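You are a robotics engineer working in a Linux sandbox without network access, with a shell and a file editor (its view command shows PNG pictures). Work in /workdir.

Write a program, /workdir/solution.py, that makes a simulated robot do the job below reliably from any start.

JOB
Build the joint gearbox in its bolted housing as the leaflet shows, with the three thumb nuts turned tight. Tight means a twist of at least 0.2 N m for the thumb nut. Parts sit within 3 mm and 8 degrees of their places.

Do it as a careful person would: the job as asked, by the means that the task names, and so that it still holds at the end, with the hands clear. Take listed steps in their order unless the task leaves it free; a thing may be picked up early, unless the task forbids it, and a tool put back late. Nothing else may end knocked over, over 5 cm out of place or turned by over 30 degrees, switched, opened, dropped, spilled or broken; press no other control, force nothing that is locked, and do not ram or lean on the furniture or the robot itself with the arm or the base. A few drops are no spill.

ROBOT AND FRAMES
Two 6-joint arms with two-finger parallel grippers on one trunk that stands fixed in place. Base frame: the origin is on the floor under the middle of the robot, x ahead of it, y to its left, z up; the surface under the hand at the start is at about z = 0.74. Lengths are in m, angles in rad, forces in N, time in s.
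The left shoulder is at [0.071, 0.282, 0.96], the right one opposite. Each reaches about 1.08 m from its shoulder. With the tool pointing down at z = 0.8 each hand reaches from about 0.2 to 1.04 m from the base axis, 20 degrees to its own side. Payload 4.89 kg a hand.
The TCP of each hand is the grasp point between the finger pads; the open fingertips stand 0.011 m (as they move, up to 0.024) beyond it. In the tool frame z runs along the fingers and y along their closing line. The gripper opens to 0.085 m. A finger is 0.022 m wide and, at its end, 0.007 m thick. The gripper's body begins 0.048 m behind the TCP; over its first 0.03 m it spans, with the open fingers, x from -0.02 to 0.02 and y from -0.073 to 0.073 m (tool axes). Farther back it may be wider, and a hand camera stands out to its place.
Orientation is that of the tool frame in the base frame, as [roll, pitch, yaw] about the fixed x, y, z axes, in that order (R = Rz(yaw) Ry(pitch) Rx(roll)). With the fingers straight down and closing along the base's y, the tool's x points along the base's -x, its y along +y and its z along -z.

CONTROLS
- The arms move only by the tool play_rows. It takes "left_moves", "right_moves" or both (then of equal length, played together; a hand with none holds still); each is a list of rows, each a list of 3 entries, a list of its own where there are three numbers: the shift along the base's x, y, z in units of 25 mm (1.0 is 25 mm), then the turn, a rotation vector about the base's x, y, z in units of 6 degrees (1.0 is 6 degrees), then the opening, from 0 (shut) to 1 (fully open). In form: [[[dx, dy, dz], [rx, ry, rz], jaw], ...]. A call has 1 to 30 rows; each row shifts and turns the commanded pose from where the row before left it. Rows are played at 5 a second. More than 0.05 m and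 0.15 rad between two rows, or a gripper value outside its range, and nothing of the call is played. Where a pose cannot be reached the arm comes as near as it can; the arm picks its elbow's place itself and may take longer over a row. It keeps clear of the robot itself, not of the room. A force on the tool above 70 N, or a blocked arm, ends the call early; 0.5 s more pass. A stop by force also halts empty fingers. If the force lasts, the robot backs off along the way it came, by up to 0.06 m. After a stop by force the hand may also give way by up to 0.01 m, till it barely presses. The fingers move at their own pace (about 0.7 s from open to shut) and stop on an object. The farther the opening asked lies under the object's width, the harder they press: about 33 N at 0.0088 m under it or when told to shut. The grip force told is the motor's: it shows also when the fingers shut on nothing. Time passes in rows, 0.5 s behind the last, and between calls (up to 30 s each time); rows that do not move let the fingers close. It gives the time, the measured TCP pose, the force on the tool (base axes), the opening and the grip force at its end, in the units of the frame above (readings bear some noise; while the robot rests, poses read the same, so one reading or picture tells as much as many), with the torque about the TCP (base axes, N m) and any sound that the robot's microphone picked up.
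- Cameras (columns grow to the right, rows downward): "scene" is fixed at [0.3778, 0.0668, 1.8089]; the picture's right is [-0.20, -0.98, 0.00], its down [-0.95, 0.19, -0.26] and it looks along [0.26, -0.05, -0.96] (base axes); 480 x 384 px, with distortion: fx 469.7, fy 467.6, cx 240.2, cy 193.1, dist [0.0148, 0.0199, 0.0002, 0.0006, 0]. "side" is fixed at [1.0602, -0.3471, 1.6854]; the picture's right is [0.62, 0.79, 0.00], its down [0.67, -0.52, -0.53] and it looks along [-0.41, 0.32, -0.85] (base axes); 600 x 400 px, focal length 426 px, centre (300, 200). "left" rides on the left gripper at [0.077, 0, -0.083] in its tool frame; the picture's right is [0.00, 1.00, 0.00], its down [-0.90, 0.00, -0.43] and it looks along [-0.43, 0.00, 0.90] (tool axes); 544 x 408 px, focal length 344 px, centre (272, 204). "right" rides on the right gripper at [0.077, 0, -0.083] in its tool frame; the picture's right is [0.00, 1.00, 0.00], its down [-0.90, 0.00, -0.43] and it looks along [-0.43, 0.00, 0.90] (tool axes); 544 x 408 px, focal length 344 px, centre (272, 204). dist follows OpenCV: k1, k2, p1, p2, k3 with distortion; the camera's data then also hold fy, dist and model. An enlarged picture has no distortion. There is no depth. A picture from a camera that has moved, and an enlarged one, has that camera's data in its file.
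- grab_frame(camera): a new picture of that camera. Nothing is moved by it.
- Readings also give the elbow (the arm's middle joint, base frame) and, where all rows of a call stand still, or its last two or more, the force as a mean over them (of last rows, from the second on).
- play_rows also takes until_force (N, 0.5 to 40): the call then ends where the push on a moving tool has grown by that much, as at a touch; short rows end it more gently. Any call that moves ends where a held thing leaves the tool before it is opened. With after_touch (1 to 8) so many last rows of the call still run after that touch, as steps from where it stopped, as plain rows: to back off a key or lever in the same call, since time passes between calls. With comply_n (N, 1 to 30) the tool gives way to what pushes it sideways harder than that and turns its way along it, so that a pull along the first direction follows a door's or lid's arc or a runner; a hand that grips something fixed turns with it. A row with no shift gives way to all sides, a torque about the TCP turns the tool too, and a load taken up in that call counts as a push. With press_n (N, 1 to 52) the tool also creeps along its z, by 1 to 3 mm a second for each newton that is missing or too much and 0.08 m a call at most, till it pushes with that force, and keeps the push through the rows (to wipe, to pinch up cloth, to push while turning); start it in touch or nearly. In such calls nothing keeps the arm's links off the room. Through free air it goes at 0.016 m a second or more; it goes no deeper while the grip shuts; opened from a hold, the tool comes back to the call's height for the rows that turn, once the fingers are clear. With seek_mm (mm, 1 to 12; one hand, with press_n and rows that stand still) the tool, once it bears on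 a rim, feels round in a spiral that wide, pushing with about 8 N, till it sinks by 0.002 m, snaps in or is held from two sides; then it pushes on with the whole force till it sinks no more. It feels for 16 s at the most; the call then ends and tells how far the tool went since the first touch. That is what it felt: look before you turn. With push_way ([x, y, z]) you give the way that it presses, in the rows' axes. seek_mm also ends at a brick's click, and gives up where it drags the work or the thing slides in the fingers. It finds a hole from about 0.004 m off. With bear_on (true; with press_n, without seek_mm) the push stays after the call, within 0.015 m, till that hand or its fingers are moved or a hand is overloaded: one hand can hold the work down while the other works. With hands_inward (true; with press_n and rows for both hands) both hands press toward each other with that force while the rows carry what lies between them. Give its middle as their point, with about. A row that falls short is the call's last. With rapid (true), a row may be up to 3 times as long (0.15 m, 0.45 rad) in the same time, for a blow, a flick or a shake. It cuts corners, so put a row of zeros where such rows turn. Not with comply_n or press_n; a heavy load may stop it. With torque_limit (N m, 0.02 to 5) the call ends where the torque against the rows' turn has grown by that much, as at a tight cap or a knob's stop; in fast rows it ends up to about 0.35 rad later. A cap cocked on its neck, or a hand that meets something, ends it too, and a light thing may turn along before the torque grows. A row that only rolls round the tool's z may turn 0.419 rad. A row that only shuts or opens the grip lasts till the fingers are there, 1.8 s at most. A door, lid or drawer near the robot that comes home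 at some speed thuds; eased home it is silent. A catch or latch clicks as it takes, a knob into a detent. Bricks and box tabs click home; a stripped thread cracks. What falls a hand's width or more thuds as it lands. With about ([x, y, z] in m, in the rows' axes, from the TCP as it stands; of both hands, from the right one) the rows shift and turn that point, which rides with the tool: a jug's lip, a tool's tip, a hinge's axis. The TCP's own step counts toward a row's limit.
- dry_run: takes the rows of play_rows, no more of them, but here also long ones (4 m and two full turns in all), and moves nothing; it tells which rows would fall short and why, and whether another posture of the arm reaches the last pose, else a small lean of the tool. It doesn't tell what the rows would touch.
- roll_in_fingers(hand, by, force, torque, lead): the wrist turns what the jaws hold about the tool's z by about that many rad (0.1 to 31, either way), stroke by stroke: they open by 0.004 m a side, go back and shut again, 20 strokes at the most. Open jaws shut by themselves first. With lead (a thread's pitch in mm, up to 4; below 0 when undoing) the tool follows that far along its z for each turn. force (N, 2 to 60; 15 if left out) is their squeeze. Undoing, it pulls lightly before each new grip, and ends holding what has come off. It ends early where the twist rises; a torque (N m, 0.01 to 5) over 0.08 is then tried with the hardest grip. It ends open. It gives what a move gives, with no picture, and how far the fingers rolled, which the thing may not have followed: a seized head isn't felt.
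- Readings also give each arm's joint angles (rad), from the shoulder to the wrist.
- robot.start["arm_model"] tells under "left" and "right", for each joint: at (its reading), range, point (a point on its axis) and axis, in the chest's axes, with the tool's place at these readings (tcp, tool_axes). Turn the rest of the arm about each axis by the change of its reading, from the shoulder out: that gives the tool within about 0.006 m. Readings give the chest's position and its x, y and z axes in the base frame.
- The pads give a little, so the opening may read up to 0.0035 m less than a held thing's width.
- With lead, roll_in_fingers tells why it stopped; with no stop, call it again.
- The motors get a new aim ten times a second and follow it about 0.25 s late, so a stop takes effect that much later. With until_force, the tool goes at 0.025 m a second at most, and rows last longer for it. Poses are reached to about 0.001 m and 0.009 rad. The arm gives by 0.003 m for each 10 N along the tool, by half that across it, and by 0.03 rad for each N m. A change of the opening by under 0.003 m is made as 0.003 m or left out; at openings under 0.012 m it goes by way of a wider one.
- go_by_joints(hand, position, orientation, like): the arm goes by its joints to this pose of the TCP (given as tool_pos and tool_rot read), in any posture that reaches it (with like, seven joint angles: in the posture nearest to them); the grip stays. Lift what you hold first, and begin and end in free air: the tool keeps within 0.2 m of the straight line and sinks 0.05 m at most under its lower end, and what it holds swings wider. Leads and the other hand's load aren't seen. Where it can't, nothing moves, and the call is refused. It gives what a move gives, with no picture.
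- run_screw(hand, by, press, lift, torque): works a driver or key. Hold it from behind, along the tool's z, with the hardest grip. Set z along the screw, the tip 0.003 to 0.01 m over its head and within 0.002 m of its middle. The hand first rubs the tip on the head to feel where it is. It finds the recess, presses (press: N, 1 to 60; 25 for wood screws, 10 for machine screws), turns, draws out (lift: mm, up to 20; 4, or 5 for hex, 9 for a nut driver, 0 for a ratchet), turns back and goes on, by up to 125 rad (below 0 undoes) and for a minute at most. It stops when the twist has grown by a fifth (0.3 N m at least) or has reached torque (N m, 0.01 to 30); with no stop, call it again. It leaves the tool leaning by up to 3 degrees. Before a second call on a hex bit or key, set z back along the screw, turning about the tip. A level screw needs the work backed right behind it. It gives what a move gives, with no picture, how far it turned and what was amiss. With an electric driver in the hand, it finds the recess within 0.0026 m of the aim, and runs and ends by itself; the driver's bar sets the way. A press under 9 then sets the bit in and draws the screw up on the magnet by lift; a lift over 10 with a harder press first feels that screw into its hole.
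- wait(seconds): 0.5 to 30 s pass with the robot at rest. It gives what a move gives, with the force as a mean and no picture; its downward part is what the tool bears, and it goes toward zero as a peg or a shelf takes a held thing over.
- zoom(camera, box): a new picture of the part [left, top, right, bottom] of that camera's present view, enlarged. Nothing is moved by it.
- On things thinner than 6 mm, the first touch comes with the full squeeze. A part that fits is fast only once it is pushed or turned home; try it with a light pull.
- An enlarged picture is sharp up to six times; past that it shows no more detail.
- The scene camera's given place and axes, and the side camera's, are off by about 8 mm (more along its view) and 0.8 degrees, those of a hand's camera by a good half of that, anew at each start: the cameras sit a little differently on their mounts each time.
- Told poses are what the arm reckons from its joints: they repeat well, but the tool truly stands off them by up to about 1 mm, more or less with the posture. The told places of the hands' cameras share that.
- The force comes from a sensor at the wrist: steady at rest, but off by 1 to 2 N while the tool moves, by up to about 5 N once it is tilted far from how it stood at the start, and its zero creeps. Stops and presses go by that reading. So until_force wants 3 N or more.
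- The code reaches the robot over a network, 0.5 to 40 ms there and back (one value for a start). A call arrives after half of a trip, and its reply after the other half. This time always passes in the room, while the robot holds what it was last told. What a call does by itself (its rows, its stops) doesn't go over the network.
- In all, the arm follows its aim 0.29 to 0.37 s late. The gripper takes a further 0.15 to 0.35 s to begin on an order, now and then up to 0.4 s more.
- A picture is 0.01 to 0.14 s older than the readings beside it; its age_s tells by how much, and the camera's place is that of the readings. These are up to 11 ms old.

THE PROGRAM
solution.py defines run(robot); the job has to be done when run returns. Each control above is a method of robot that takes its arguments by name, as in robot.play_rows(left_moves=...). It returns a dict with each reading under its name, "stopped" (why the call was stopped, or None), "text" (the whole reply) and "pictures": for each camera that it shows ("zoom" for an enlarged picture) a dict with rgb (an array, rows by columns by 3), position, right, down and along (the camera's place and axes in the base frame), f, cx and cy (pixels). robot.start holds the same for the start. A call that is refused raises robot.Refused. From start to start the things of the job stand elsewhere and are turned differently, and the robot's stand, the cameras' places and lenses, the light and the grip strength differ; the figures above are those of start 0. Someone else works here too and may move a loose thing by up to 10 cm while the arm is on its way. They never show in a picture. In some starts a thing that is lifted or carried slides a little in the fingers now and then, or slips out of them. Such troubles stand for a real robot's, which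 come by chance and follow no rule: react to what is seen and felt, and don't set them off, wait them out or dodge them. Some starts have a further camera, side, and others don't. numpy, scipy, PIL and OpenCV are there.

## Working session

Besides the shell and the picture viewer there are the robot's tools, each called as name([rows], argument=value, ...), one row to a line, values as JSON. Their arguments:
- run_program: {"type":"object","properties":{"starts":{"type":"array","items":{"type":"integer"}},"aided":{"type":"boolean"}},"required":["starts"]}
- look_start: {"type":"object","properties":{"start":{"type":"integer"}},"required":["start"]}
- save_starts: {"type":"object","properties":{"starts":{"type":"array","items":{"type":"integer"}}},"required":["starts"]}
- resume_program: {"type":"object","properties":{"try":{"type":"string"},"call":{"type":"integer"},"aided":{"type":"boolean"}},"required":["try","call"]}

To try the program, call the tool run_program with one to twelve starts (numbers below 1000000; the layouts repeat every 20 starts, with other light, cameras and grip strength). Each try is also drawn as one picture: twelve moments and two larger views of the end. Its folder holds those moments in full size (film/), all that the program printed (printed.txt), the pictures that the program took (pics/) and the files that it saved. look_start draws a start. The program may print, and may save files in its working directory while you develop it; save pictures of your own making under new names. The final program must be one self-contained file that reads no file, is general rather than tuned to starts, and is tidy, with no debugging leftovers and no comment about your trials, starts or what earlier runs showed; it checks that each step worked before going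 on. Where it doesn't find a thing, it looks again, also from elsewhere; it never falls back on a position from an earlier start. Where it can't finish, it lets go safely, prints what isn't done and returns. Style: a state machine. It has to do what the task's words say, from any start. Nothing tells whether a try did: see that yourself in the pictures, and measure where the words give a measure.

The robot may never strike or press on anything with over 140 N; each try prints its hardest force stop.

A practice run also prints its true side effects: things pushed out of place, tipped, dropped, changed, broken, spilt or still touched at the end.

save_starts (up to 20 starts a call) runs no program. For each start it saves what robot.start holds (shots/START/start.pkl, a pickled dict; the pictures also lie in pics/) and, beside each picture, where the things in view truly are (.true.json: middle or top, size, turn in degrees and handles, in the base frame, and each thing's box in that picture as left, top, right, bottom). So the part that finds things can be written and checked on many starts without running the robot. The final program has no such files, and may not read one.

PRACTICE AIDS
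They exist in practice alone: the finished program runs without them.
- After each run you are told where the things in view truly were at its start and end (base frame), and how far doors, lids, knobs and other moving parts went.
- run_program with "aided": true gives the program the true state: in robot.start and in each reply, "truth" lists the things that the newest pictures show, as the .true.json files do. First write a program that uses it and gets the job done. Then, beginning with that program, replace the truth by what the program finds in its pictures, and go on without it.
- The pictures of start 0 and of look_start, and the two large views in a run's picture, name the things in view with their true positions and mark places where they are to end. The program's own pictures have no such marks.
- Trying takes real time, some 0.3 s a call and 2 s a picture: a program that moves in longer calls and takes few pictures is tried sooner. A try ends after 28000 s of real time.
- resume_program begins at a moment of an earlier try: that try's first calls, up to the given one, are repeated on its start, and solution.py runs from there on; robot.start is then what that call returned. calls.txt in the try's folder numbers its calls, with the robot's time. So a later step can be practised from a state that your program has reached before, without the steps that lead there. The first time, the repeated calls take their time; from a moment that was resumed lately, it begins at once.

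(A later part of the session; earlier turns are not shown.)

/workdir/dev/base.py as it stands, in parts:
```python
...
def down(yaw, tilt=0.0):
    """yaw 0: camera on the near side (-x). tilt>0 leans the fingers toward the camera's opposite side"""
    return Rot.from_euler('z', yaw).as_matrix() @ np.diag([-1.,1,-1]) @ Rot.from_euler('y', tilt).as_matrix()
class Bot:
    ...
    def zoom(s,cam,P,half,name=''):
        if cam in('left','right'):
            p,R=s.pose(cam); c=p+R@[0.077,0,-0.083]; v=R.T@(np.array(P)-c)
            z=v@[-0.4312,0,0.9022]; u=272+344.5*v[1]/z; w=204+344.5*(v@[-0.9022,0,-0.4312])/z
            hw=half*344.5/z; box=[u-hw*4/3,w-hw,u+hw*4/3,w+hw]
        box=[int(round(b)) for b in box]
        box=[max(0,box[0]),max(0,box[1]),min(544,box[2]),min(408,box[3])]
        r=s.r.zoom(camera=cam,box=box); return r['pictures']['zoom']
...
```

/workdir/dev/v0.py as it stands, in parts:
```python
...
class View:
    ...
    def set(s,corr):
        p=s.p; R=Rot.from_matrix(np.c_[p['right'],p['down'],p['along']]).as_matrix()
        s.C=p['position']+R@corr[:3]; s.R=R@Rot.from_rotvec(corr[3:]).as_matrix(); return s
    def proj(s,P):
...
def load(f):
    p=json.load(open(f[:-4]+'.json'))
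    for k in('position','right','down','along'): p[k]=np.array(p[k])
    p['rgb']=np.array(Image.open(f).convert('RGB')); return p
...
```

View /tmp/m.png

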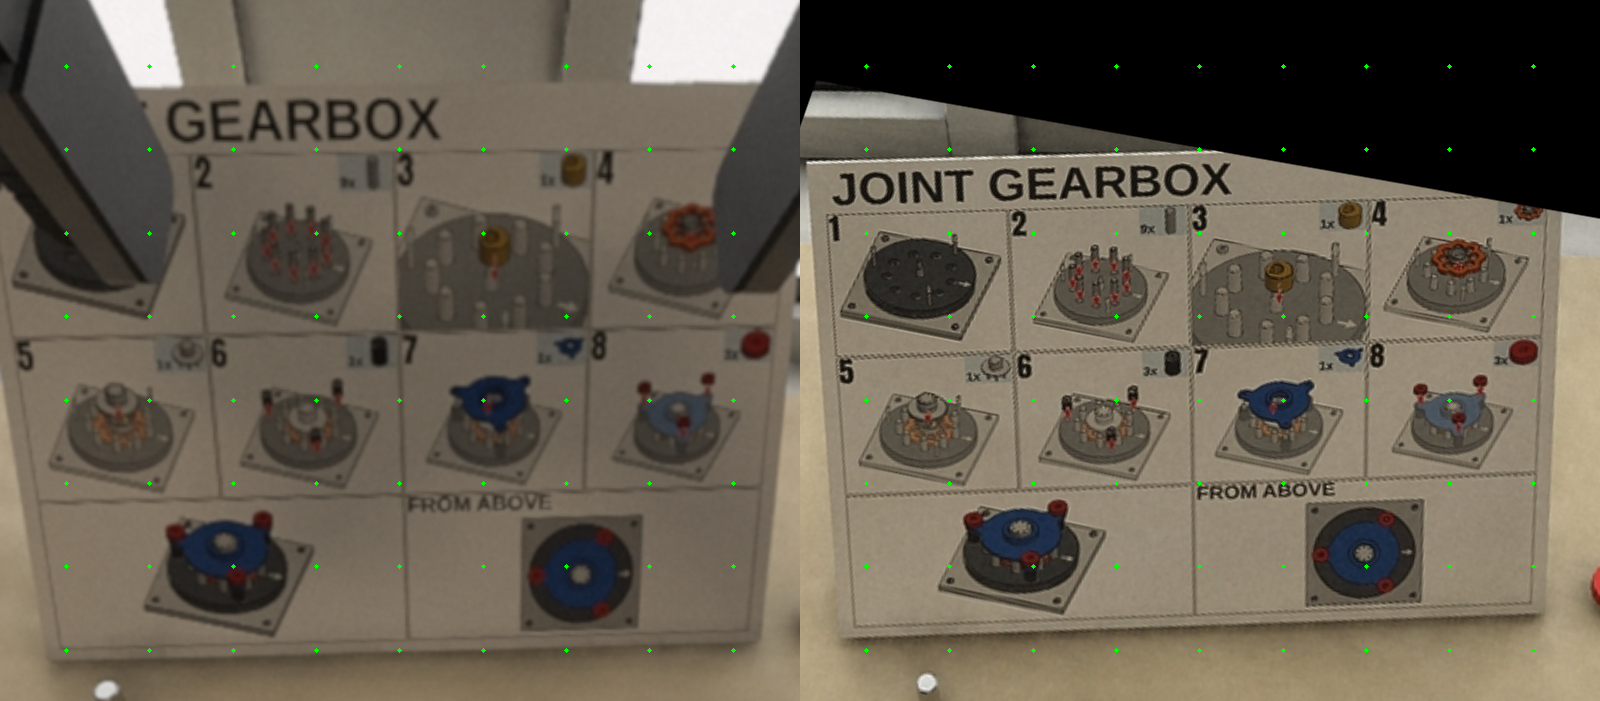

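```bash
cd /workdir; mkdir -p src; cat > src/10_geometry.py <<'EOF'
"""Builds the joint gearbox: ring pins, cam, lobed disc, output flange, spacers, cover and thumb nuts.

Lengths are in m, angles in rad and poses are 4 x 4 matrices, unless a name or a comment says mm.
"""
import math
from functools import cached_property

import cv2
import numpy as np
from scipy import ndimage
from scipy.spatial.transform import Rotation

MM = 0.001
DEG = math.pi / 180
UP = np.array([0.0, 0.0, 1.0])


class Trouble(Exception):
    """A step cannot be finished."""


# ---------------------------------------------------------------- geometry

def rotation(vector):
    return Rotation.from_rotvec(np.array(vector, float)).as_matrix()


def frame(position=(0, 0, 0), axes=None):
    pose = np.eye(4)
    pose[:3, 3] = position
    if axes is not None:
        pose[:3, :3] = axes
    return pose


def upright(position, yaw=0.0):
    return frame(position, rotation(UP * yaw))


def apply(pose, points):
    return np.asarray(points) @ pose[:3, :3].T + pose[:3, 3]


def inverse(pose):
    return frame(-pose[:3, :3].T @ pose[:3, 3], pose[:3, :3].T)


def shifted(pose, shift):
    return frame(pose[:3, 3] + shift, pose[:3, :3])


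def nudged(pose, step):
    """The pose shifted by step[:3] and turned about its own origin by step[3:]."""
    return frame(pose[:3, 3] + step[:3], rotation(step[3:]) @ pose[:3, :3])


def difference(a, b):
    """The step that nudges b to a."""
    return np.r_[a[:3, 3] - b[:3, 3], Rotation.from_matrix(a[:3, :3] @ b[:3, :3].T).as_rotvec()]


def yaw_of(pose):
    return math.atan2(pose[1, 0] - pose[0, 1], pose[0, 0] + pose[1, 1])


def wrap(angle, period=2 * math.pi):
    return (angle + period / 2) % period - period / 2


def polar(radius, angle, z=0.0):
    return np.array([radius * math.cos(angle), radius * math.sin(angle), z])


def unit(vectors):
    return vectors / np.maximum(np.linalg.norm(vectors, axis=-1, keepdims=True), 1e-12)


def apart(a, b):
    """Distance seen from above."""
    return math.hypot(a[0] - b[0], a[1] - b[1])


def steps(reach, step):
    n = int(round(reach / step))
    return np.arange(-n, n + 1) * step


def grid(xs, ys=(0.0,), zs=(0.0,)):
    return np.stack(np.meshgrid(xs, ys, zs, indexing="ij"), -1).reshape(-1, 3)


EOF
cat > src/20_shapes.py <<'EOF'
# ---------------------------------------------------------------- shapes of the things (mm)

def circle(radius, z, centre=(0, 0), span=(0, 360), count=None):
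    """An edge as rows of point and tangent."""
    count = count or int(np.clip(radius * (span[1] - span[0]) / 60, 16, 80))
    a = np.linspace(span[0], span[1], count, endpoint=False) * DEG
    c, s, zero = np.cos(a), np.sin(a), np.zeros(count)
    return np.c_[centre[0] + radius * c, centre[1] + radius * s, zero + z, -s, c, zero]


def circles(number, pitch, radius, z, first=0.0, count=None):
    return np.vstack([circle(radius, z, polar(pitch, (first + 360 * k / number) * DEG), count=count)
                      for k in range(number)])


def line(a, b, count):
    a, b = np.array(a, float), np.array(b, float)
    return np.c_[a + (np.arange(count)[:, None] + 0.5) / count * (b - a), np.tile(unit(b - a), (count, 1))]


def polygon(corners, z, count):
    return np.vstack([line((*a, z), (*b, z), count) for a, b in zip(corners, corners[1:] + corners[:1])])


def square(half, z, count):
    return polygon([(half, half), (-half, half), (-half, -half), (half, -half)], z, count)


def dee(radius, flat, z, x=0.0):
    """A circle with a flat on its -x side."""
    end, half = 180 - math.acos(flat / radius) / DEG, math.sqrt(radius ** 2 - flat ** 2)
    return np.vstack([circle(radius, z, (x, 0), (-end, end)), line((x - flat, half, z), (x - flat, -half, z), 20)])


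def cycloid(z):
    """The outline of the lobed disc: the path of the ring pins, less their radius."""
    t = np.linspace(0, 2 * math.pi, 128, endpoint=False)
    path = 48 * np.exp(1j * t) - 3 * np.exp(9j * t)
    tangent = 1j * (48 * np.exp(1j * t) - 27 * np.exp(9j * t))
    tangent /= np.abs(tangent)
    edge = path + 6.2j * tangent
    return np.c_[edge.real, edge.imag, 0 * t + z, tangent.real, tangent.imag, 0 * t]


class Shape:
    """The edges of a thing whose origin is the middle of its foot.

    profile: (radius, height) corners of the turned body, which hides edges; rings: round edges about the axis;
    walls: (radius, from, to) of cylinders; marks: the edges that tell how the thing is turned;
    folds: how often they repeat in a turn.
    """
    CELL = 0.2 * MM

    def __init__(self, profile=None, rings=(), walls=(), marks=(), folds=0):
        scale = np.array([MM, MM, MM, 1, 1, 1])
        self.rings = np.vstack([np.zeros((0, 6))] + [circle(r, z) for r, z in rings]) * scale
        self.marks = np.vstack([np.zeros((0, 6))] + list(marks)) * scale
        self.walls = np.array(walls, float).reshape(-1, 3) * MM
        self.folds = folds
        self.solid = None
        if profile:
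            cells = np.round(np.array(profile) * MM / self.CELL).astype(np.int32) + 1
            solid = cv2.fillPoly(np.zeros(cells.max(0)[::-1] + 2, np.uint8), [cells], 1)
            solid[:, 0] = solid[:, 1]
            self.solid = cv2.erode(solid, np.ones((3, 3), np.uint8)) > 0
            self.radius, self.height = np.max(profile, 0) * MM

    def hides(self, points):
        rows = np.clip(np.round(points[..., 2] / self.CELL) + 1, 0, self.solid.shape[0] - 1)
        columns = np.clip(np.round(np.hypot(points[..., 0], points[..., 1]) / self.CELL) + 1,
                          0, self.solid.shape[1] - 1)
        return self.solid[rows.astype(int), columns.astype(int)]

    def edges(self, pose, view, marks=True):
        """Points and tangents of the edges that the view shows of the thing at this pose."""
        eye = apply(inverse(pose), view.eye)
        rows = [self.rings, self.marks] if marks else [self.rings]
        for radius, low, high in self.walls:
            if math.hypot(eye[0], eye[1]) > 1.5 * radius:
                for side in (-1, 1):
                    angle = math.atan2(eye[1], eye[0]) + side * math.acos(radius / math.hypot(eye[0], eye[1]))
                    count = int(np.clip((high - low) / MM, 6, 24))
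                    rows.append(line(polar(radius, angle, low), polar(radius, angle, high), count))
        rows = np.vstack(rows)
        rays = rows[:, None, :3] + unit(eye - rows[:, :3])[:, None] * np.geomspace(0.6 * MM, 0.07, 36)[:, None]
        if self.solid is not None:
            rows = rows[~self.hides(rays).any(1)]
        points, tangents = apply(pose, rows[:, :3]), rows[:, 3:] @ pose[:3, :3].T
        shown = view.shows(points)
        return points[shown], tangents[shown]


RING_RADIUS, STUD_RADIUS, DECK, STUD_TOP, PLATE_HALF, PLATE_TOP = 48 * MM, 69 * MM, 32 * MM, 75 * MM, 91 * MM, 12 * MM

HOUSING = Shape(
    profile=[(0, 0), (81, 0), (81, 30.5), (0, 30.5)], rings=[(81, 31.4)], folds=1,
    marks=[circles(9, 48, 6.15, 31, count=24), circles(9, 48, 7.1, 32, count=16),
           polygon([(59, 2), (68, 2), (68, 6), (77.5, 0), (68, -6), (68, -2), (59, -2)], 32, 6)])
RACK = Shape(folds=4, marks=[square(55, 16, 24)] + [circle(7, 16, (x, y), count=16)
                                                    for x in (-35, 0, 35) for y in (-35, 0, 35)])
PIN = Shape(
    profile=[(0, 0), (4.8, 0), (6, 1.2), (6, 38.6), (4.8, 39.8), (0, 39.8)],
    rings=[(4.8, 39.8), (6, 38.6), (6, 1.2), (4.8, 0)], walls=[(6, 2, 38)])
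CAM = Shape(
    profile=[(0, 0), (11.9, 0), (12.5, 0.6), (12.5, 19.4), (11.9, 20), (0, 20)], folds=1,
    rings=[(11.8, 20), (12.5, 19.4), (12.5, 0.6)], walls=[(12.5, 1, 19)],
    marks=[dee(7.1, 4.5, 20, -3), dee(6.15, 3.65, 20, -3)])
DISC = Shape(
    profile=[(12.7, 0), (38, 0), (38, 8), (17, 8), (17, 19), (13.7, 19), (12.7, 18)], folds=8,
    rings=[(17, 18.8), (13.75, 19), (12.7, 18)], marks=[cycloid(8.5), circles(8, 25.5, 7.3, 8.6, 22.5, 20)])
FLANGE = Shape(
    profile=[(0, 18), (33, 18), (33, 23.5), (16, 24), (16, 46.8), (14.8, 48), (0, 48)], folds=8,
    rings=[(14.8, 48), (16, 46.8), (32.8, 23.7), (33, 18)], walls=[(16, 25, 46)],
    marks=[circles(8, 11, 1.45, 48, count=12)])
SPACER = Shape(
    profile=[(4.2, 0), (8.5, 0), (9, 0.5), (9, 27.5), (8.5, 28), (4.2, 28), (3.3, 27.1), (3.3, 0.9)],
    rings=[(9, 27.6), (4.2, 28), (3.3, 27.1), (9, 0.4), (4.2, 0)], walls=[(9, 1, 27)])
COVER = Shape(
    profile=[(16.3, 0), (55, 0), (55, 6), (24, 6), (24, 17), (17.3, 17), (16.3, 16)], folds=3,
    rings=[(24, 17), (17.3, 17), (55.5, 5.8)],
    marks=[circles(3, 69, 3.6, 6, 60, 20)] + [circle(10.3, 5.8, polar(69, a * DEG), (a - 75, a + 75), 20)
                                             for a in (60, 180, 300)])
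NUT = Shape(
    profile=[(4.2, 0), (13.2, 0), (13.2, 12), (4.2, 12), (3.3, 11.1), (3.3, 0.9)],
    rings=[(13.2, 12), (4.25, 12), (3.35, 11.1), (13.2, 0), (4.25, 0)], walls=[(13.2, 1, 11)])

LEAFLET_HALF, LEAFLET_LENGTH, LEAFLET_SLOPE = 210 * MM, 297 * MM, 60 * DEG


def leaflet_line(y0, up0, y1, up1, count):
    along = np.array([math.cos(LEAFLET_SLOPE), 0, math.sin(LEAFLET_SLOPE)])
    return line(along * up0 + (0, y0, 0), along * up1 + (0, y1, 0), count)


LEAFLET = Shape(folds=1, marks=[leaflet_line(-202, up, 202, up, 40) for up in (0, 8, 92, 176, 260)]
                + [leaflet_line(y, 8, y, 260, 30) for y in (-210, -202, 0, 202, 210)]
                + [leaflet_line(y, 92, y, 260, 20) for y in (-101, 101)])


EOF
cat > src/30_vision.py <<'EOF'
# ---------------------------------------------------------------- seeing

def sample(image, pixels):
    shape = pixels.shape[:-1]
    flat = np.clip(pixels, -1e4, 1e4).astype(np.float32).reshape(-1, 2)
    size = len(flat)
    flat = np.resize(flat, (size // 1000 + 1, 1000, 2))
    values = cv2.remap(image, flat, None, cv2.INTER_LINEAR)
    return values.reshape(-1, *image.shape[2:])[:size].reshape(*shape, *image.shape[2:])


def camera_pose(picture):
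    axes = np.c_[picture["right"], picture["down"], picture["along"]]
    return frame(picture["position"], Rotation.from_matrix(axes).as_matrix())


class View:
    """A picture with the pose of its camera and, for a hand camera, of the fingers in front of it."""

    def __init__(self, picture, camera, tool=None, width=0.0):
        self.rgb = np.asarray(picture["rgb"], np.float32)
        self.camera, self.tool, self.width = camera, tool, width
        self.focal = np.array([picture["f"], picture.get("fy", picture["f"])])
        self.centre = np.array([picture["cx"], picture["cy"]]) - 0.5
        self.distortion = picture.get("dist")
        self.fields = {}

    @property
    def eye(self):
        return self.camera[:3, 3]

    def project(self, points):
        local = (points - self.eye) @ self.camera[:3, :3]
        flat = local[..., :2] / np.maximum(local[..., 2:], 1e-3)
        if self.distortion is not None:
            square_radius = np.minimum((flat ** 2).sum(-1, keepdims=True), 1.0)
            flat = flat * (1 + self.distortion[0] * square_radius + self.distortion[1] * square_radius ** 2)
        return flat * self.focal + self.centre

    def on_plane(self, pixel, z):
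        ray = self.camera[:3, :3] @ np.r_[(np.asarray(pixel) - self.centre) / self.focal, 1.0]
        return self.eye + ray * (z - self.eye[2]) / ray[2]

    def pixel_size(self, point):
        return float((point - self.eye) @ self.camera[:3, 2] / self.focal[0])

    def shows(self, points):
        pixels = self.project(points)
        shown = (pixels > 2).all(-1) & (pixels < np.array(self.rgb.shape[1::-1]) - 3).all(-1)
        if self.tool is not None:
            to_tool = inverse(self.tool)
            eye = apply(to_tool, self.eye)
            rays = apply(to_tool, points) - eye
            rays = np.where(np.abs(rays) < 1e-9, 1e-9, rays)
            for low, high in finger_boxes(self.width):
                a, b = (low - eye) / rays, (high - eye) / rays
                enter, leave = np.minimum(a, b).max(-1), np.maximum(a, b).min(-1)
                shown &= ~((enter < leave) & (enter < 0.995) & (leave > 0))
        return shown

    def colour(self, points):
        return sample(self.rgb, self.project(points))

    @cached_property
    def tone(self):
        return cv2.GaussianBlur(np.sqrt(self.rgb + 5), (0, 0), 1.0)

    @cached_property
    def gradient(self):
        """Each pixel's edge as a vector at twice its angle, so that either polarity counts alike; and the noise."""
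        gx, gy = (cv2.Sobel(self.tone, cv2.CV_32F, dx, 1 - dx, scale=0.125) for dx in (1, 0))
        doubled = np.dstack([(gx * gx - gy * gy).sum(2), (2 * gx * gy).sum(2)])
        strength = np.sqrt(np.linalg.norm(doubled, axis=2)) + 1e-6
        noise = float(np.median(strength)) + 0.01
        weight = strength ** 2 / (strength ** 2 + (5 * noise) ** 2)
        return doubled * (weight / strength ** 2)[..., None], noise

    def edge_field(self, blur):
        key = round(blur * 2) / 2
        if key not in self.fields:
            field = self.gradient[0]
            self.fields[key] = cv2.GaussianBlur(field, (0, 0), key) * math.hypot(1, key / 2) if key else field
        return self.fields[key]


def scores(view, shape, pose, shifts, blur, marks=True):
    """How well the picture's edges agree with the shape at each shift from the pose."""
    points, tangents = shape.edges(pose, view, marks)
    if len(points) < 12:
        return np.zeros(len(shifts))
    direction = unit(view.project(points + 1e-4 * tangents) - view.project(points))
    doubled = np.c_[direction[:, 1] ** 2 - direction[:, 0] ** 2, -2 * direction[:, 0] * direction[:, 1]]
    field = view.edge_field(blur / view.pixel_size(pose[:3, 3]))
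    found = sample(field, view.project(points + shifts[:, None]))
    return (found * doubled).sum((1, 2)) / max(len(points), 60)


def search(views, shape, poses, shifts, blur, marks=True):
    """The best of all the poses at all the shifts, and its score."""
    table = np.array([sum(scores(view, shape, pose, shifts, blur, marks) for view in views) for pose in poses])
    i, j = np.unravel_index(table.argmax(), table.shape)
    return shifted(poses[i], shifts[j]), float(table[i, j])


def spins(pose, angles):
    return [pose @ upright((0, 0, 0), angle) for angle in angles]


def find_edges(view, points, tangents, reach):
    """Looks for an edge across each point. Gives the direction across, where it lies and whether there is one."""
    across = unit(np.cross(tangents, points - view.eye))
    pixel = view.pixel_size(points.mean(0))
    offsets = steps(max(reach, 1.2 * pixel) + pixel, pixel / 2)
    profile = sample(view.tone, view.project(points[:, None] + offsets[:, None] * across[:, None]))
    slope, offsets = np.linalg.norm(profile[:, 2:] - profile[:, :-2], axis=2), offsets[2:-2]
    before, here, after = slope[:, :-2], slope[:, 1:-1], slope[:, 2:]
    merit = np.where((here >= after) & (here > before), here, 0) * np.exp(-(offsets / offsets[-1]) ** 2)
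    row, best = np.arange(len(points)), merit.argmax(1)
    a, b, c = before[row, best], here[row, best], after[row, best]
    offset = offsets[best] + np.clip(0.5 * (a - c) / np.minimum(a - 2 * b + c, -1e-6), -1, 1) * pixel / 2
    found = (merit[row, best] > 0) & (b > 3 * view.gradient[1])
    return across, points + offset[:, None] * across, found


def robust_weights(residuals, scale):
    return 1 / (1 + (residuals / scale) ** 2) / scale ** 2


def refine(view, shape, pose, slack, reaches=(0.5 * MM, 0.35 * MM, 0.25 * MM), prior=None):
    """Fits the pose to the picture's edges; slack is how far each of its six numbers may be from the prior.

    Gives the pose and the share of the shape's edges that the picture bears out.
    """
    prior = pose if prior is None else prior
    stiffness, support = np.diag(10 / np.square(slack)), 0.0
    for reach in reaches:
        points, tangents = shape.edges(pose, view)
        if len(points) < 12:
            return pose, 0.0
        across, seen, found = find_edges(view, points, tangents, reach)
        local, scale = apply(inverse(pose), points), max(reach / 3, view.pixel_size(pose[:3, 3]) / 2)
        for _ in range(4):
            points = apply(pose, local)
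            residuals = (across * (seen - points)).sum(1)
            jacobian = np.c_[across, np.cross(points - pose[:3, 3], across)]
            weighted = jacobian.T * (robust_weights(residuals, scale) * found)
            pull = weighted @ residuals + stiffness @ difference(prior, pose)
            pose = nudged(pose, np.linalg.solve(weighted @ jacobian + stiffness, pull))
        support = float(np.mean(found & (np.abs(residuals) < max(0.2 * MM, 1.6 * scale))))
    return pose, support


FIXED = 1e-6
ON_TABLE = np.array([0.01, 0.01, FIXED, FIXED, FIXED, 0.1])
FREE = np.array([0.01, 0.01, 0.01, 0.1, 0.1, 0.1])


def fit_upright(view, shape, guess, reach):
    """Finds a thing that stands within reach of the guess, however it is turned."""
    step = max(0.6 * MM, reach / 30)
    pose, _ = search([view], shape, [guess], grid(steps(reach, step), steps(reach, step)), 0.8 * step, False)
    near = grid(steps(1.2 * step, 0.3 * step), steps(1.2 * step, 0.3 * step))
    pose, _ = search([view], shape, [pose], near, 0.3 * step, False)
    if shape.folds:
        size = np.linalg.norm(shape.marks[:, :2], axis=1).mean()
        turn = min(4 * DEG, 0.6 * MM / size)
        pose, _ = search([view], shape, spins(pose, np.arange(0, 2 * math.pi / shape.folds, turn)),
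                         grid(steps(0.5 * MM, 0.5 * MM), steps(0.5 * MM, 0.5 * MM)), 0.4 * MM)
        pose, _ = search([view], shape, spins(pose, steps(turn, turn / 3)),
                         grid(steps(0.6 * MM, 0.2 * MM), steps(0.6 * MM, 0.2 * MM)), 0.15 * MM)
    return refine(view, shape, pose, ON_TABLE)


EOF
cat > src/15_hand.py <<'EOF'
# ---------------------------------------------------------------- the hand

FULL_WIDTH = 0.085
CAMERA_LEAN = 25.52 * DEG
MOUNT = frame((0.07675, 0, -0.0831), rotation((0, -CAMERA_LEAN, 0)) @ rotation(UP * math.pi / 2))


def tool_axes(yaw, tilt=0.0):
    """Fingers down. At yaw 0 the camera is on the robot's side; a tilt swings the fingers toward the camera."""
    return rotation(UP * yaw) @ np.diag([-1.0, 1.0, -1.0]) @ rotation((0, tilt, 0))


def tip_reach(width):
    """How far the fingertips stand beyond the TCP."""
    return math.sqrt(0.0572 ** 2 - (width / 2 - 0.0052) ** 2) - 0.0328


def finger_boxes(width):
    """Pads, their backs and the links behind them, as low and high corners in the tool's frame."""
    tip, gap, boxes = tip_reach(width), width / 2, []
    for x, y0, y1, z0, z1 in ((11, 0, 7, 38, 0), (8, 7, 13.5, 42, 6), (15, 1, 29, 62, 41), (20, 3, 45, 85, 62)):
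        low, high = np.array([-x * MM, gap + y0 * MM, tip - z0 * MM]), np.array([x * MM, gap + y1 * MM, tip - z1 * MM])
        boxes += [(low, high), (np.array([low[0], -high[1], low[2]]), np.array([high[0], -low[1], high[2]]))]
    return boxes


EOF
cat src/10* src/15* src/20* src/30* > /tmp/core.py
cat > /tmp/a.py <<'EOF'
import sys,time; sys.path.insert(0,'/workdir/dev'); sys.path.insert(0,'/tmp')
from core import *
from v0 import load
import pickle
np.set_printoptions(precision=2,suppress=True,linewidth=150)
K=pickle.load(open('data/corr0.pkl','rb'))
print([round(tip_reach(w)*1000,1) for w in (.085,.051,.0345,.017,0)])
def V(n,h='right',run='004',c='zoom'):
    p=load(f'runs/{run}_start0/pics/{n:03d}_{c}.png'); C=camera_pose(p); k=K[h]
    return View(p,C@frame(k[:3],rotation(k[3:6])),C@inverse(MOUNT),0.085)
def draw(v,shape,pose):
    im=v.rgb.astype(np.uint8).copy(); P,T=shape.edges(pose,v)
    for u in v.project(P): im[int(round(u[1])),int(round(u[0]))]=(0,255,0)
    return im
ims=[]
for name,sh,ns,c,h in (('cam',CAM,(3,6),(.539,-.112),'right'),('flange',FLANGE,(8,10),(.643,-.402),'right'),('spacer',SPACER,(13,15),(.518,-.194),'right'),('cover',COVER,(17,20),(.65,-.208),'right'),('pin',PIN,(22,24),(.481,-.04),'right'),('nut',NUT,(27,29),(.466,-.258),'right'),('disc',DISC,(39,41),(.623,.344),'left')):
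    for n in ns:
        v=V(n,h); t=time.time(); pose,s=fit_upright(v,sh,upright((c[0]+.003,c[1]-.002,.74)),.01); p2,s2=refine(v,sh,pose,FREE)
        print(name,pose[:3,3]*1000,round(yaw_of(pose)/DEG,1),round(s,2),'free',difference(p2,pose)*1000,round(s2,2),round(time.time()-t,2)); ims.append(draw(v,sh,pose))
cv2.imwrite('/tmp/m.png',np.vstack([np.hstack([ims[i] for i in r]) for r in ((0,1,6),(7,12,13))])[...,::-1])
VS=[V(n,run='006',c='right') for n in (2,4,8,11,13)]+[V(4,run='003',c='right')]
import core
for sl in (55,58,60,62,65,68):
    core.LEAFLET_SLOPE=sl*DEG
    L=Shape(folds=1, marks=[leaflet_line(-202, up, 202, up, 40) for up in (0, 8, 92, 176, 260)]+ [leaflet_line(y, 8, y, 260, 30) for y in (-210, -202, 0, 202, 210)]+ [leaflet_line(y, 92, y, 260, 20) for y in (-101, 101)])
    pose,s=search(VS,L,spins(upright((.84,.065,.742)),np.arange(0,4,1)*DEG),grid(steps(.012,.002),steps(.01,.002),steps(.004,.002)),.0015); print(sl,pose[:3,3],yaw_of(pose)/DEG,s)
EOF
python3 /tmp/a.py
```

```text
[10.6, 20.7, 23.1, 24.3, 24.2]
cam [ 539.43 -112.15  740.  ] -123.7 0.95 free [  0.64  -0.18  -0.09  -9.12 -33.56  -3.72] 0.96 0.29
cam [ 539.78 -112.28  740.  ] -123.1 0.82 free [ 0.22 -0.   -0.15 -0.56 -3.25 -7.76] 0.82 0.26
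flange [ 643.8  -401.89  740.  ] 37.2 0.88 free [ 0.41 -0.05 -0.3  -1.29 -9.39  0.11] 0.95 0.16
flange [ 644.04 -401.83  740.  ] 37.1 0.86 free [ 0.56  0.02 -0.41  0.19 -1.6  -0.29] 0.93 0.2
spacer [ 518.16 -193.41  740.  ] -0.0 0.99 free [  0.39   0.1   -0.65   3.44 -15.05  -0.  ] 0.99 0.06
spacer [ 518.28 -193.46  740.  ] -0.0 0.94 free [ 0.42  0.01 -0.44  0.29  3.95  1.4 ] 0.94 0.08
cover [ 640.29 -209.68  740.  ] 66.8 0.21 free [-0.46  0.03  0.56 -5.19  7.    4.17] 0.31 0.66
cover [ 641.2  -202.59  740.  ] 67.6 0.12 free [-0.19  0.03  0.39  2.74  2.35  1.63] 0.14 0.4
pin [481.55 -39.89 740.  ] 0.0 0.99 free [ 0.12 -0.09 -0.03 -2.39 -3.21  0.  ] 0.99 0.04
pin [481.86 -39.87 740.  ] -0.0 0.95 free [ 0.17  0.01  0.03  0.2  -6.73 -0.07] 0.94 0.05
nut [ 465.3  -258.48  740.  ] -0.0 0.8 free [  0.17  -0.03  -0.38  -3.72 -16.87  -0.03] 0.76 0.04
nut [ 469.83 -258.41  740.  ] -0.0 0.8 free [-1.57 -0.03  1.34 -1.62 -1.12 -0.19] 0.87 0.06
disc [624.89 344.   740.  ] 41.8 0.54 free [  0.36   0.04   1.52   1.38 -32.85  -0.5 ] 0.69 0.16
disc [625.95 343.95 740.  ] 41.8 0.67 free [-0.59  0.04  0.51  0.97  2.12  0.88] 0.72 0.21
55 [0.84 0.06 0.75] 3.0 2.3495218901041577
58 [0.84 0.06 0.75] 3.0 2.544494962457024
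60 [0.84 0.06 0.75] 3.0 2.604325132049615
62 [0.84 0.06 0.74] 3.0 2.4308201694873626
65 [0.84 0.06 0.74] 3.0 2.183847194092882
68 [0.84 0.06 0.74] 3.0 2.022031022111305
```

View /tmp/m.png

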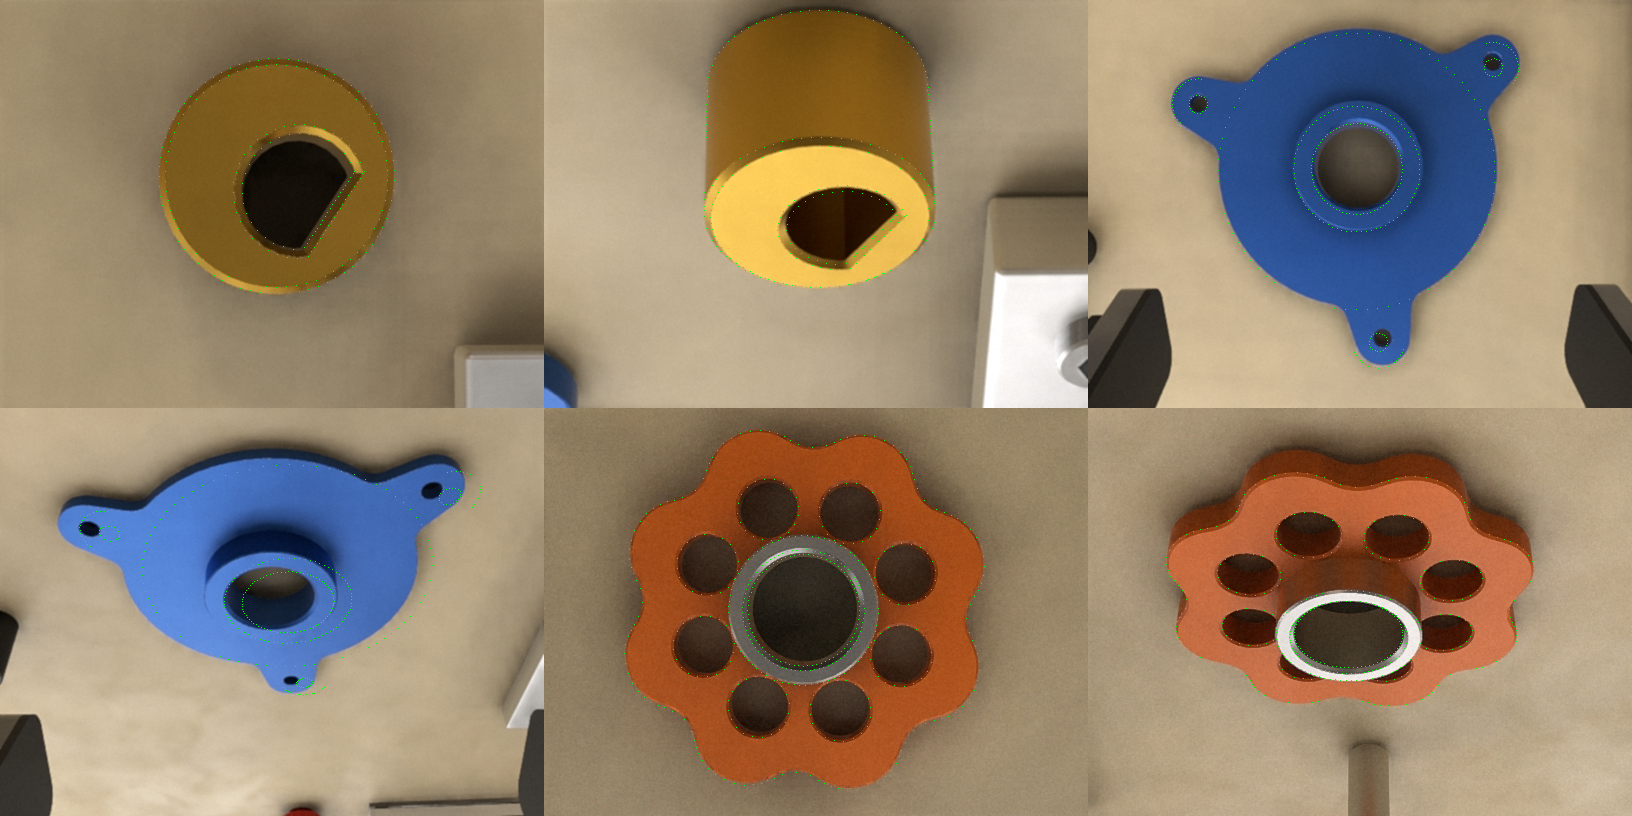

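```bash
cd /workdir; cat > src/40_arm.py <<'EOF'
# ---------------------------------------------------------------- moving

ROW_SHIFT, ROW_TURN = 0.025, 6 * DEG
WRIST_LIMIT = 2.8


class Arm:
    """One arm with its gripper and hand camera. Its poses are in its own reckoning of the base frame."""

    def __init__(self, robot, name, readings):
        self.robot, self.name, self.readings = robot, name, readings
        self.side = 1 if name == "left" else -1
        self.base = np.array(robot.start["arm_model"][name]["point"][0])
        self.mount = MOUNT
        self.bias, self.pictures = np.zeros(3), 0
        self.housing = None
        self.aim = self.pose
        self.opening = min(self.width, FULL_WIDTH)

    @property
    def pose(self):
        axes = Rotation.from_euler("xyz", self.readings[self.name + "_tool_rot"]).as_matrix()
        return frame(self.readings[self.name + "_tool_pos"] - self.bias, axes)

    @property
    def width(self):
        return self.readings[self.name + "_width"]

    @property
    def force(self):
        return np.array(self.readings.get(self.name + "_mean force", self.readings[self.name + "_force"]))

    def call(self, control, **arguments):
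        reply = getattr(self.robot, control)(**arguments)
        self.readings.clear()
        self.readings.update(reply)
        return reply

    def bearing(self, point):
        """The tool's yaw at which the wrist is in the middle of its range."""
        offset = math.asin(min(1.0, 0.127 / apart(point, self.base)))
        return math.atan2(point[1] - self.base[1], point[0] - self.base[0]) + self.side * offset

    def yaw(self, pose):
        middle = self.bearing(pose[:3, 3])
        return middle + wrap(yaw_of(pose[:3, :3] @ tool_axes(0)) - middle)

    def reaches(self, pose):
        point = pose[:3, 3]
        return 0.27 < apart(point, self.base) < 0.97 and abs(self.yaw(pose) - self.bearing(point)) < WRIST_LIMIT

    def between(self, start, end, stride):
        """Poses from start to end, turning the way that keeps the wrist within its range."""
        yaws = self.yaw(start), self.yaw(end)
        leans = [rotation(-UP * yaw) @ pose[:3, :3] for yaw, pose in zip(yaws, (start, end))]
        lean = Rotation.from_matrix(leans[1] @ leans[0].T).as_rotvec()
        shift = end[:3, 3] - start[:3, 3]
        turn = math.hypot(abs(yaws[1] - yaws[0]) + abs(lean[2]), math.hypot(lean[0], lean[1]))
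        count = max(1, math.ceil(max(np.linalg.norm(shift) / stride, turn / 0.14) - 1e-6))
        return [frame(start[:3, 3] + shift * t,
                      rotation(UP * (yaws[0] + (yaws[1] - yaws[0]) * t)) @ rotation(lean * t) @ leans[0])
                for t in np.arange(1, count + 1) / count]

    def play(self, poses, **options):
        """Plays one row for each pose. Gives why the arm was stopped, or None."""
        rows = []
        for pose in poses:
            step = difference(pose, self.aim)
            rows.append([(step[:3] / ROW_SHIFT).tolist(), (step[3:] / ROW_TURN).tolist(), self.opening / FULL_WIDTH])
            self.aim = pose
        for first in range(0, len(rows), 30):
            reply = self.call("play_rows", **{self.name + "_moves": rows[first:first + 30]}, **options)
            if reply["stopped"]:
                self.aim = self.pose
                return reply["stopped"]
        return None

    def move(self, *goals, stride=0.045, rest=0, **options):
        poses, start = [], self.aim
        for goal in goals:
            poses += self.between(start, goal, stride)
            start = goal
        return self.play(poses + [start] * rest, **options)

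    def settle(self, goal, within=0.6 * MM):
        """Makes up for what the arm misses of the goal sideways."""
        for _ in range(3):
            error = difference(goal, self.pose)
            wrong = np.abs(error) > (within, within, 1.0 * MM, 0.0065, 0.0065, 0.0065)
            if not wrong.any():
                break
            self.aim = nudged(goal, -error * wrong)
            self.move(goal, rest=1)

    def set_jaws(self, opening):
        self.opening = float(np.clip(opening, 0, FULL_WIDTH))
        return self.play([self.aim])

    def view(self, picture):
        tool = camera_pose(picture) @ inverse(MOUNT)
        self.pictures += 1
        self.bias = self.bias + (self.pose[:3, 3] - tool[:3, 3]) / min(self.pictures, 6)
        return View(picture, tool @ self.mount, tool, self.width)

    def look(self):
        return self.view(self.robot.grab_frame(camera=self.name)["pictures"][self.name])

    def look_at(self, points):
        """An enlarged picture that just holds the points, as far as the camera sees them."""
        whole = self.robot.start["pictures"][self.name]
        size = np.array(whole["rgb"].shape[1::-1])
        local = apply(inverse(self.pose @ self.mount), points)
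        pixels = np.clip(local[:, :2] / local[:, 2:] * whole["f"] + (whole["cx"], whole["cy"]), 0, size)
        low, high = pixels.min(0), pixels.max(0)
        extent = size * max(1 / 6, ((high - low) / size).max())
        corner = np.clip((low + high - extent) / 2, 0, size - extent)
        box = [int(round(value)) for value in (*corner, *(corner + extent))]
        return self.view(self.robot.zoom(camera=self.name, box=box)["pictures"]["zoom"])


def hull(pose, radius, low, high):
    """Points on a cylinder about the pose's z."""
    return apply(pose, [polar(radius, a, z) for a in np.arange(12) * 30 * DEG for z in (low, high)])


def looking_at(point, distance, yaw=0.0, tilt=CAMERA_LEAN):
    """The tool's pose that has the point in the middle of the camera's picture."""
    axes = tool_axes(yaw, tilt)
    return frame(point - axes @ (MOUNT[:3, 3] + distance * MOUNT[:3, 2]), axes)


EOF
cat > src/50_housing.py <<'EOF'
# ---------------------------------------------------------------- the housing, and each hand camera's true mount

NOMINAL_TABLE = 0.74


def spot_housing(views):
    """Places where a dark disc of the housing's size lies on lighter ground, the likeliest first."""
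    step = 5 * MM
    xs, ys = np.arange(0.2, 1.15, step), np.arange(-0.6, 0.6, step)
    cells = grid(xs, ys, [NOMINAL_TABLE + DECK]).reshape(len(xs), len(ys), 3)
    total = np.zeros(cells.shape[:2])
    for view in views:
        light = cv2.GaussianBlur(np.log(view.colour(cells).mean(2) + 10), (0, 0), 0.7)
        light[~view.shows(cells)] = np.nan

        def around(radius):
            return np.array([ndimage.shift(light, np.round(polar(-radius / step, a)[:2]), order=0, cval=np.nan)
                             for a in np.arange(20) * 18 * DEG])

        inner, rim, outer = around(0.028), around(0.071), around(0.103)
        level = np.median(np.nan_to_num(np.r_[inner, rim]), axis=0)
        contrast = np.minimum(outer - level, 0.5) - np.minimum(np.abs(rim - level) + np.abs(inner - level), 0.5)
        total += np.maximum(np.nan_to_num(contrast).mean(0), 0) ** 2
    peaks = np.argwhere((total == ndimage.maximum_filter(total, 21)) & (total > 0.02))
    return [cells[i, j] - UP * DECK for i, j in sorted(peaks, key=lambda peak: -total[tuple(peak)])]


def fit_housing(view, guess, reach, turned):
    """Fits the empty housing in one view, with no trust in the camera's pose. Gives the pose and its support."""
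    shifts = grid(steps(reach, 2 * MM), steps(reach, 2 * MM), steps(16 * MM, 4 * MM))
    pose, _ = search([view], HOUSING, [guess], shifts, 2 * MM, not turned)
    if turned:
        near = grid(steps(3 * MM, 1.5 * MM), steps(3 * MM, 1.5 * MM), steps(6 * MM, 3 * MM))
        pose, _ = search([view], HOUSING, spins(pose, np.arange(0, 40, 2) * DEG), near, 1.2 * MM)
        arrow = np.array([(x * MM, 0, DECK) for x in range(61, 75)])
        pose = max(spins(pose, np.arange(9) * 40 * DEG), key=lambda p: np.median(view.colour(apply(p, arrow))))
    near = grid(steps(2.1 * MM, 0.7 * MM), steps(2.1 * MM, 0.7 * MM), steps(4 * MM, MM))
    pose, _ = search([view], HOUSING, spins(pose, steps(1.5 * DEG, 0.75 * DEG)), near, 0.6 * MM)
    return refine(view, HOUSING, pose, FREE, np.array([1.5, 1, 0.7, 0.5, 0.4, 0.3]) * MM)


def solve_mount(sightings, housing):
    """The camera's mount and the housing's pose that agree best with all sightings, and the misfit left."""
    def poses(x):
        return MOUNT @ frame(x[:3], rotation(x[3:6])), upright(x[6:9], x[9])

    def misfits(x):
        mount, pose = poses(x)
        return np.concatenate([(across * (seen - apply(inverse(tool @ mount) @ pose, points))).sum(1)
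                               for tool, points, across, seen in sightings])

    x = np.r_[np.zeros(6), housing[:3, 3], yaw_of(housing)]
    prior = np.r_[np.zeros(6), housing[:2, 3], NOMINAL_TABLE, x[9]]
    stiffness = np.diag(100 / np.square([0.005] * 3 + [0.008] * 3 + [1, 1, 0.001, 1]))
    for scale in np.array([3, 2, 1, 0.5, 0.3, 0.3, 0.3]) * MM:
        misfit = misfits(x)
        jacobian = np.array([(misfit - misfits(x + step)) / 1e-6 for step in np.eye(10) * 1e-6]).T
        weighted = jacobian.T * robust_weights(misfit, scale)
        x = x + np.linalg.solve(weighted @ jacobian + stiffness, weighted @ misfit + stiffness @ (prior - x))
    return *poses(x), float(np.median(np.abs(misfits(x))))


def sighting(view, pose):
    """The housing's edges as this view shows them, in the camera's own frame."""
    points, tangents = HOUSING.edges(pose, view)
    across, seen, found = find_edges(view, points, tangents, 0.3 * MM)
    return (view.tool, apply(inverse(pose), points[found]), across[found] @ view.camera[:3, :3],
            apply(inverse(view.camera), seen[found]))


EOF
cat > dev/collect.py <<'EOF'
import pickle, time
def run(robot):
    np.set_printoptions(precision=2,suppress=True,linewidth=150)
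    readings=dict(robot.start); arms=[Arm(robot,n,readings) for n in('left','right')]
    views=[a.view(robot.start['pictures'][a.name]) for a in arms]+[View(p,camera_pose(p)) for n,p in robot.start['pictures'].items() if n not in('left','right')]
    H=spot_housing(views)[0]; out={'H':H}
    park=lambda a:frame(H+(-0.1,a.side*0.45,0.36),tool_axes(0))
    arms[1].move(park(arms[1]))
    for a in arms:
        housing=upright(H); S=[]; out[a.name]={'cal':[],'survey':[],'near':[]}
        a.move(frame(np.r_[H[:2],a.aim[2,3]],tool_axes(0)))
        for i,(d,yaw,tilt) in enumerate([(.32,0,0.2),(.23,0,0),(.23,-1.3,0),(.23,1.3,0),(.23,0,0.45),(.25,0,-0.3)]):
            a.move(looking_at(housing[:3,3]+UP*DECK,d,yaw,tilt),rest=2)
            v=a.look_at(hull(housing,0.12 if i==0 else 0.088,DECK,DECK))
            pose,s=fit_housing(v,housing,0.05 if i==0 else 0.016,i==0)
            if s>0.3:
                S.append(sighting(v,pose)); a.mount,housing,e=solve_mount(S,pose if i==0 else housing)
            out['e']=e
        out[a.name].update(mount=a.mount,housing=housing,S=S)
        print(a.name,len(S),(inverse(MOUNT)@a.mount)[:3,3]*1000,housing[:3,3]*1000,round(yaw_of(housing)/DEG,2),round(e*1000,3))
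        H=housing[:3,3]
        for dx,dy in ((-.09,.1),(.12,.1),(.12,.34),(-.09,.34)):
            R=tool_axes(0,0.35); a.move(frame(H+(dx,dy*a.side,.37)-R@MOUNT[:3,3],R),rest=2)
            p=robot.grab_frame(camera=a.name)['pictures'][a.name]; a.view(p); out[a.name]['survey'].append(p)
        a.move(park(a))
    out['truth']=robot.start.get('truth')
    pickle.dump(out,open('survey.pkl','wb'))
EOF
cat src/[1-5]* > /tmp/core.py; cat > /tmp/a.py <<'EOF'
import sys,time; sys.path.insert(0,'/tmp')
from core import *
import pickle
np.set_printoptions(precision=3,suppress=True,linewidth=150)
for n in range(20):
    s=pickle.load(open(f'shots/{n}/start.pkl','rb')); t=time.time()
    V={k:View(p,camera_pose(p),*((camera_pose(p)@inverse(MOUNT),.085) if k in('left','right') else ())) for k,p in s['pictures'].items()}
    a=spot_housing(V.values()); b=spot_housing([V['scene']]); print(n,[x[:2] for x in a],[x[:2] for x in b],round(time.time()-t,1))
EOF
python3 /tmp/a.py | sed 's/array//g'
```

```text
0 [([0.655, 0.01 ])] [([0.655, 0.01 ])] 0.7
1 [([ 0.555, -0.065])] [([ 0.56 , -0.075])] 0.6
2 [([0.675, 0.06 ]), ([0.37 , 0.055])] [([0.675, 0.06 ])] 0.4
3 [([0.5, 0. ])] [([ 0.495, -0.005])] 0.5
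4 [([0.665, 0.105]), ([0.345, 0.27 ]), ([0.365, 0.43 ])] [([0.665, 0.1  ]), ([0.345, 0.27 ]), ([0.365, 0.43 ])] 0.4
5 [([ 0.685, -0.01 ]), ([ 0.395, -0.495])] [([ 0.685, -0.01 ])] 0.6
6 [([0.64 , 0.005])] [([0.635, 0.   ])] 0.6
7 [([ 0.69, -0.07])] [([ 0.695, -0.075])] 0.6
8 [([0.495, 0.15 ]), ([ 0.675, -0.515]), ([0.98 , 0.045]), ([ 0.69 , -0.035])] [([0.49 , 0.165]), ([ 0.69 , -0.035])] 0.6
9 [([0.6  , 0.085]), ([ 0.315, -0.315]), ([ 0.795, -0.455])] [([0.585, 0.115]), ([ 0.795, -0.455])] 0.6
10 [([0.685, 0.005]), ([ 0.37, -0.13]), ([ 0.5  , -0.525])] [([0.685, 0.005]), ([ 0.5  , -0.525])] 0.5
11 [([0.545, 0.005])] [([0.545, 0.005])] 0.4
12 [([0.7 , 0.06])] [([0.7 , 0.06])] 0.4
13 [([0.66 , 0.155]), ([ 0.37, -0.12])] [([0.64 , 0.145])] 0.5
14 [([0.65, 0.1 ]), ([ 0.355, -0.305]), ([ 0.74 , -0.565]), ([0.215, 0.45 ])] [([0.65, 0.1 ]), ([ 0.355, -0.305])] 0.4
15 [([0.635, 0.145]), ([ 0.335, -0.16 ])] [([0.635, 0.15 ])] 0.5
16 [([0.545, 0.145]), ([ 0.24 , -0.185]), ([0.23 , 0.505])] [([0.54 , 0.145])] 0.4
17 [([0.65, 0.05])] [([0.65 , 0.045])] 0.5
18 [([ 0.65, -0.04]), ([ 0.36 , -0.205])] [([ 0.65 , -0.035]), ([ 0.315, -0.26 ])] 0.5
19 [([0.49, 0.06]), ([0.875, 0.33 ])] [([0.5  , 0.065]), ([0.875, 0.33 ])] 0.5
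```

```bash
cd /workdir; cat src/[1-5]* dev/collect.py > solution.py
```

```text
(no output)
```

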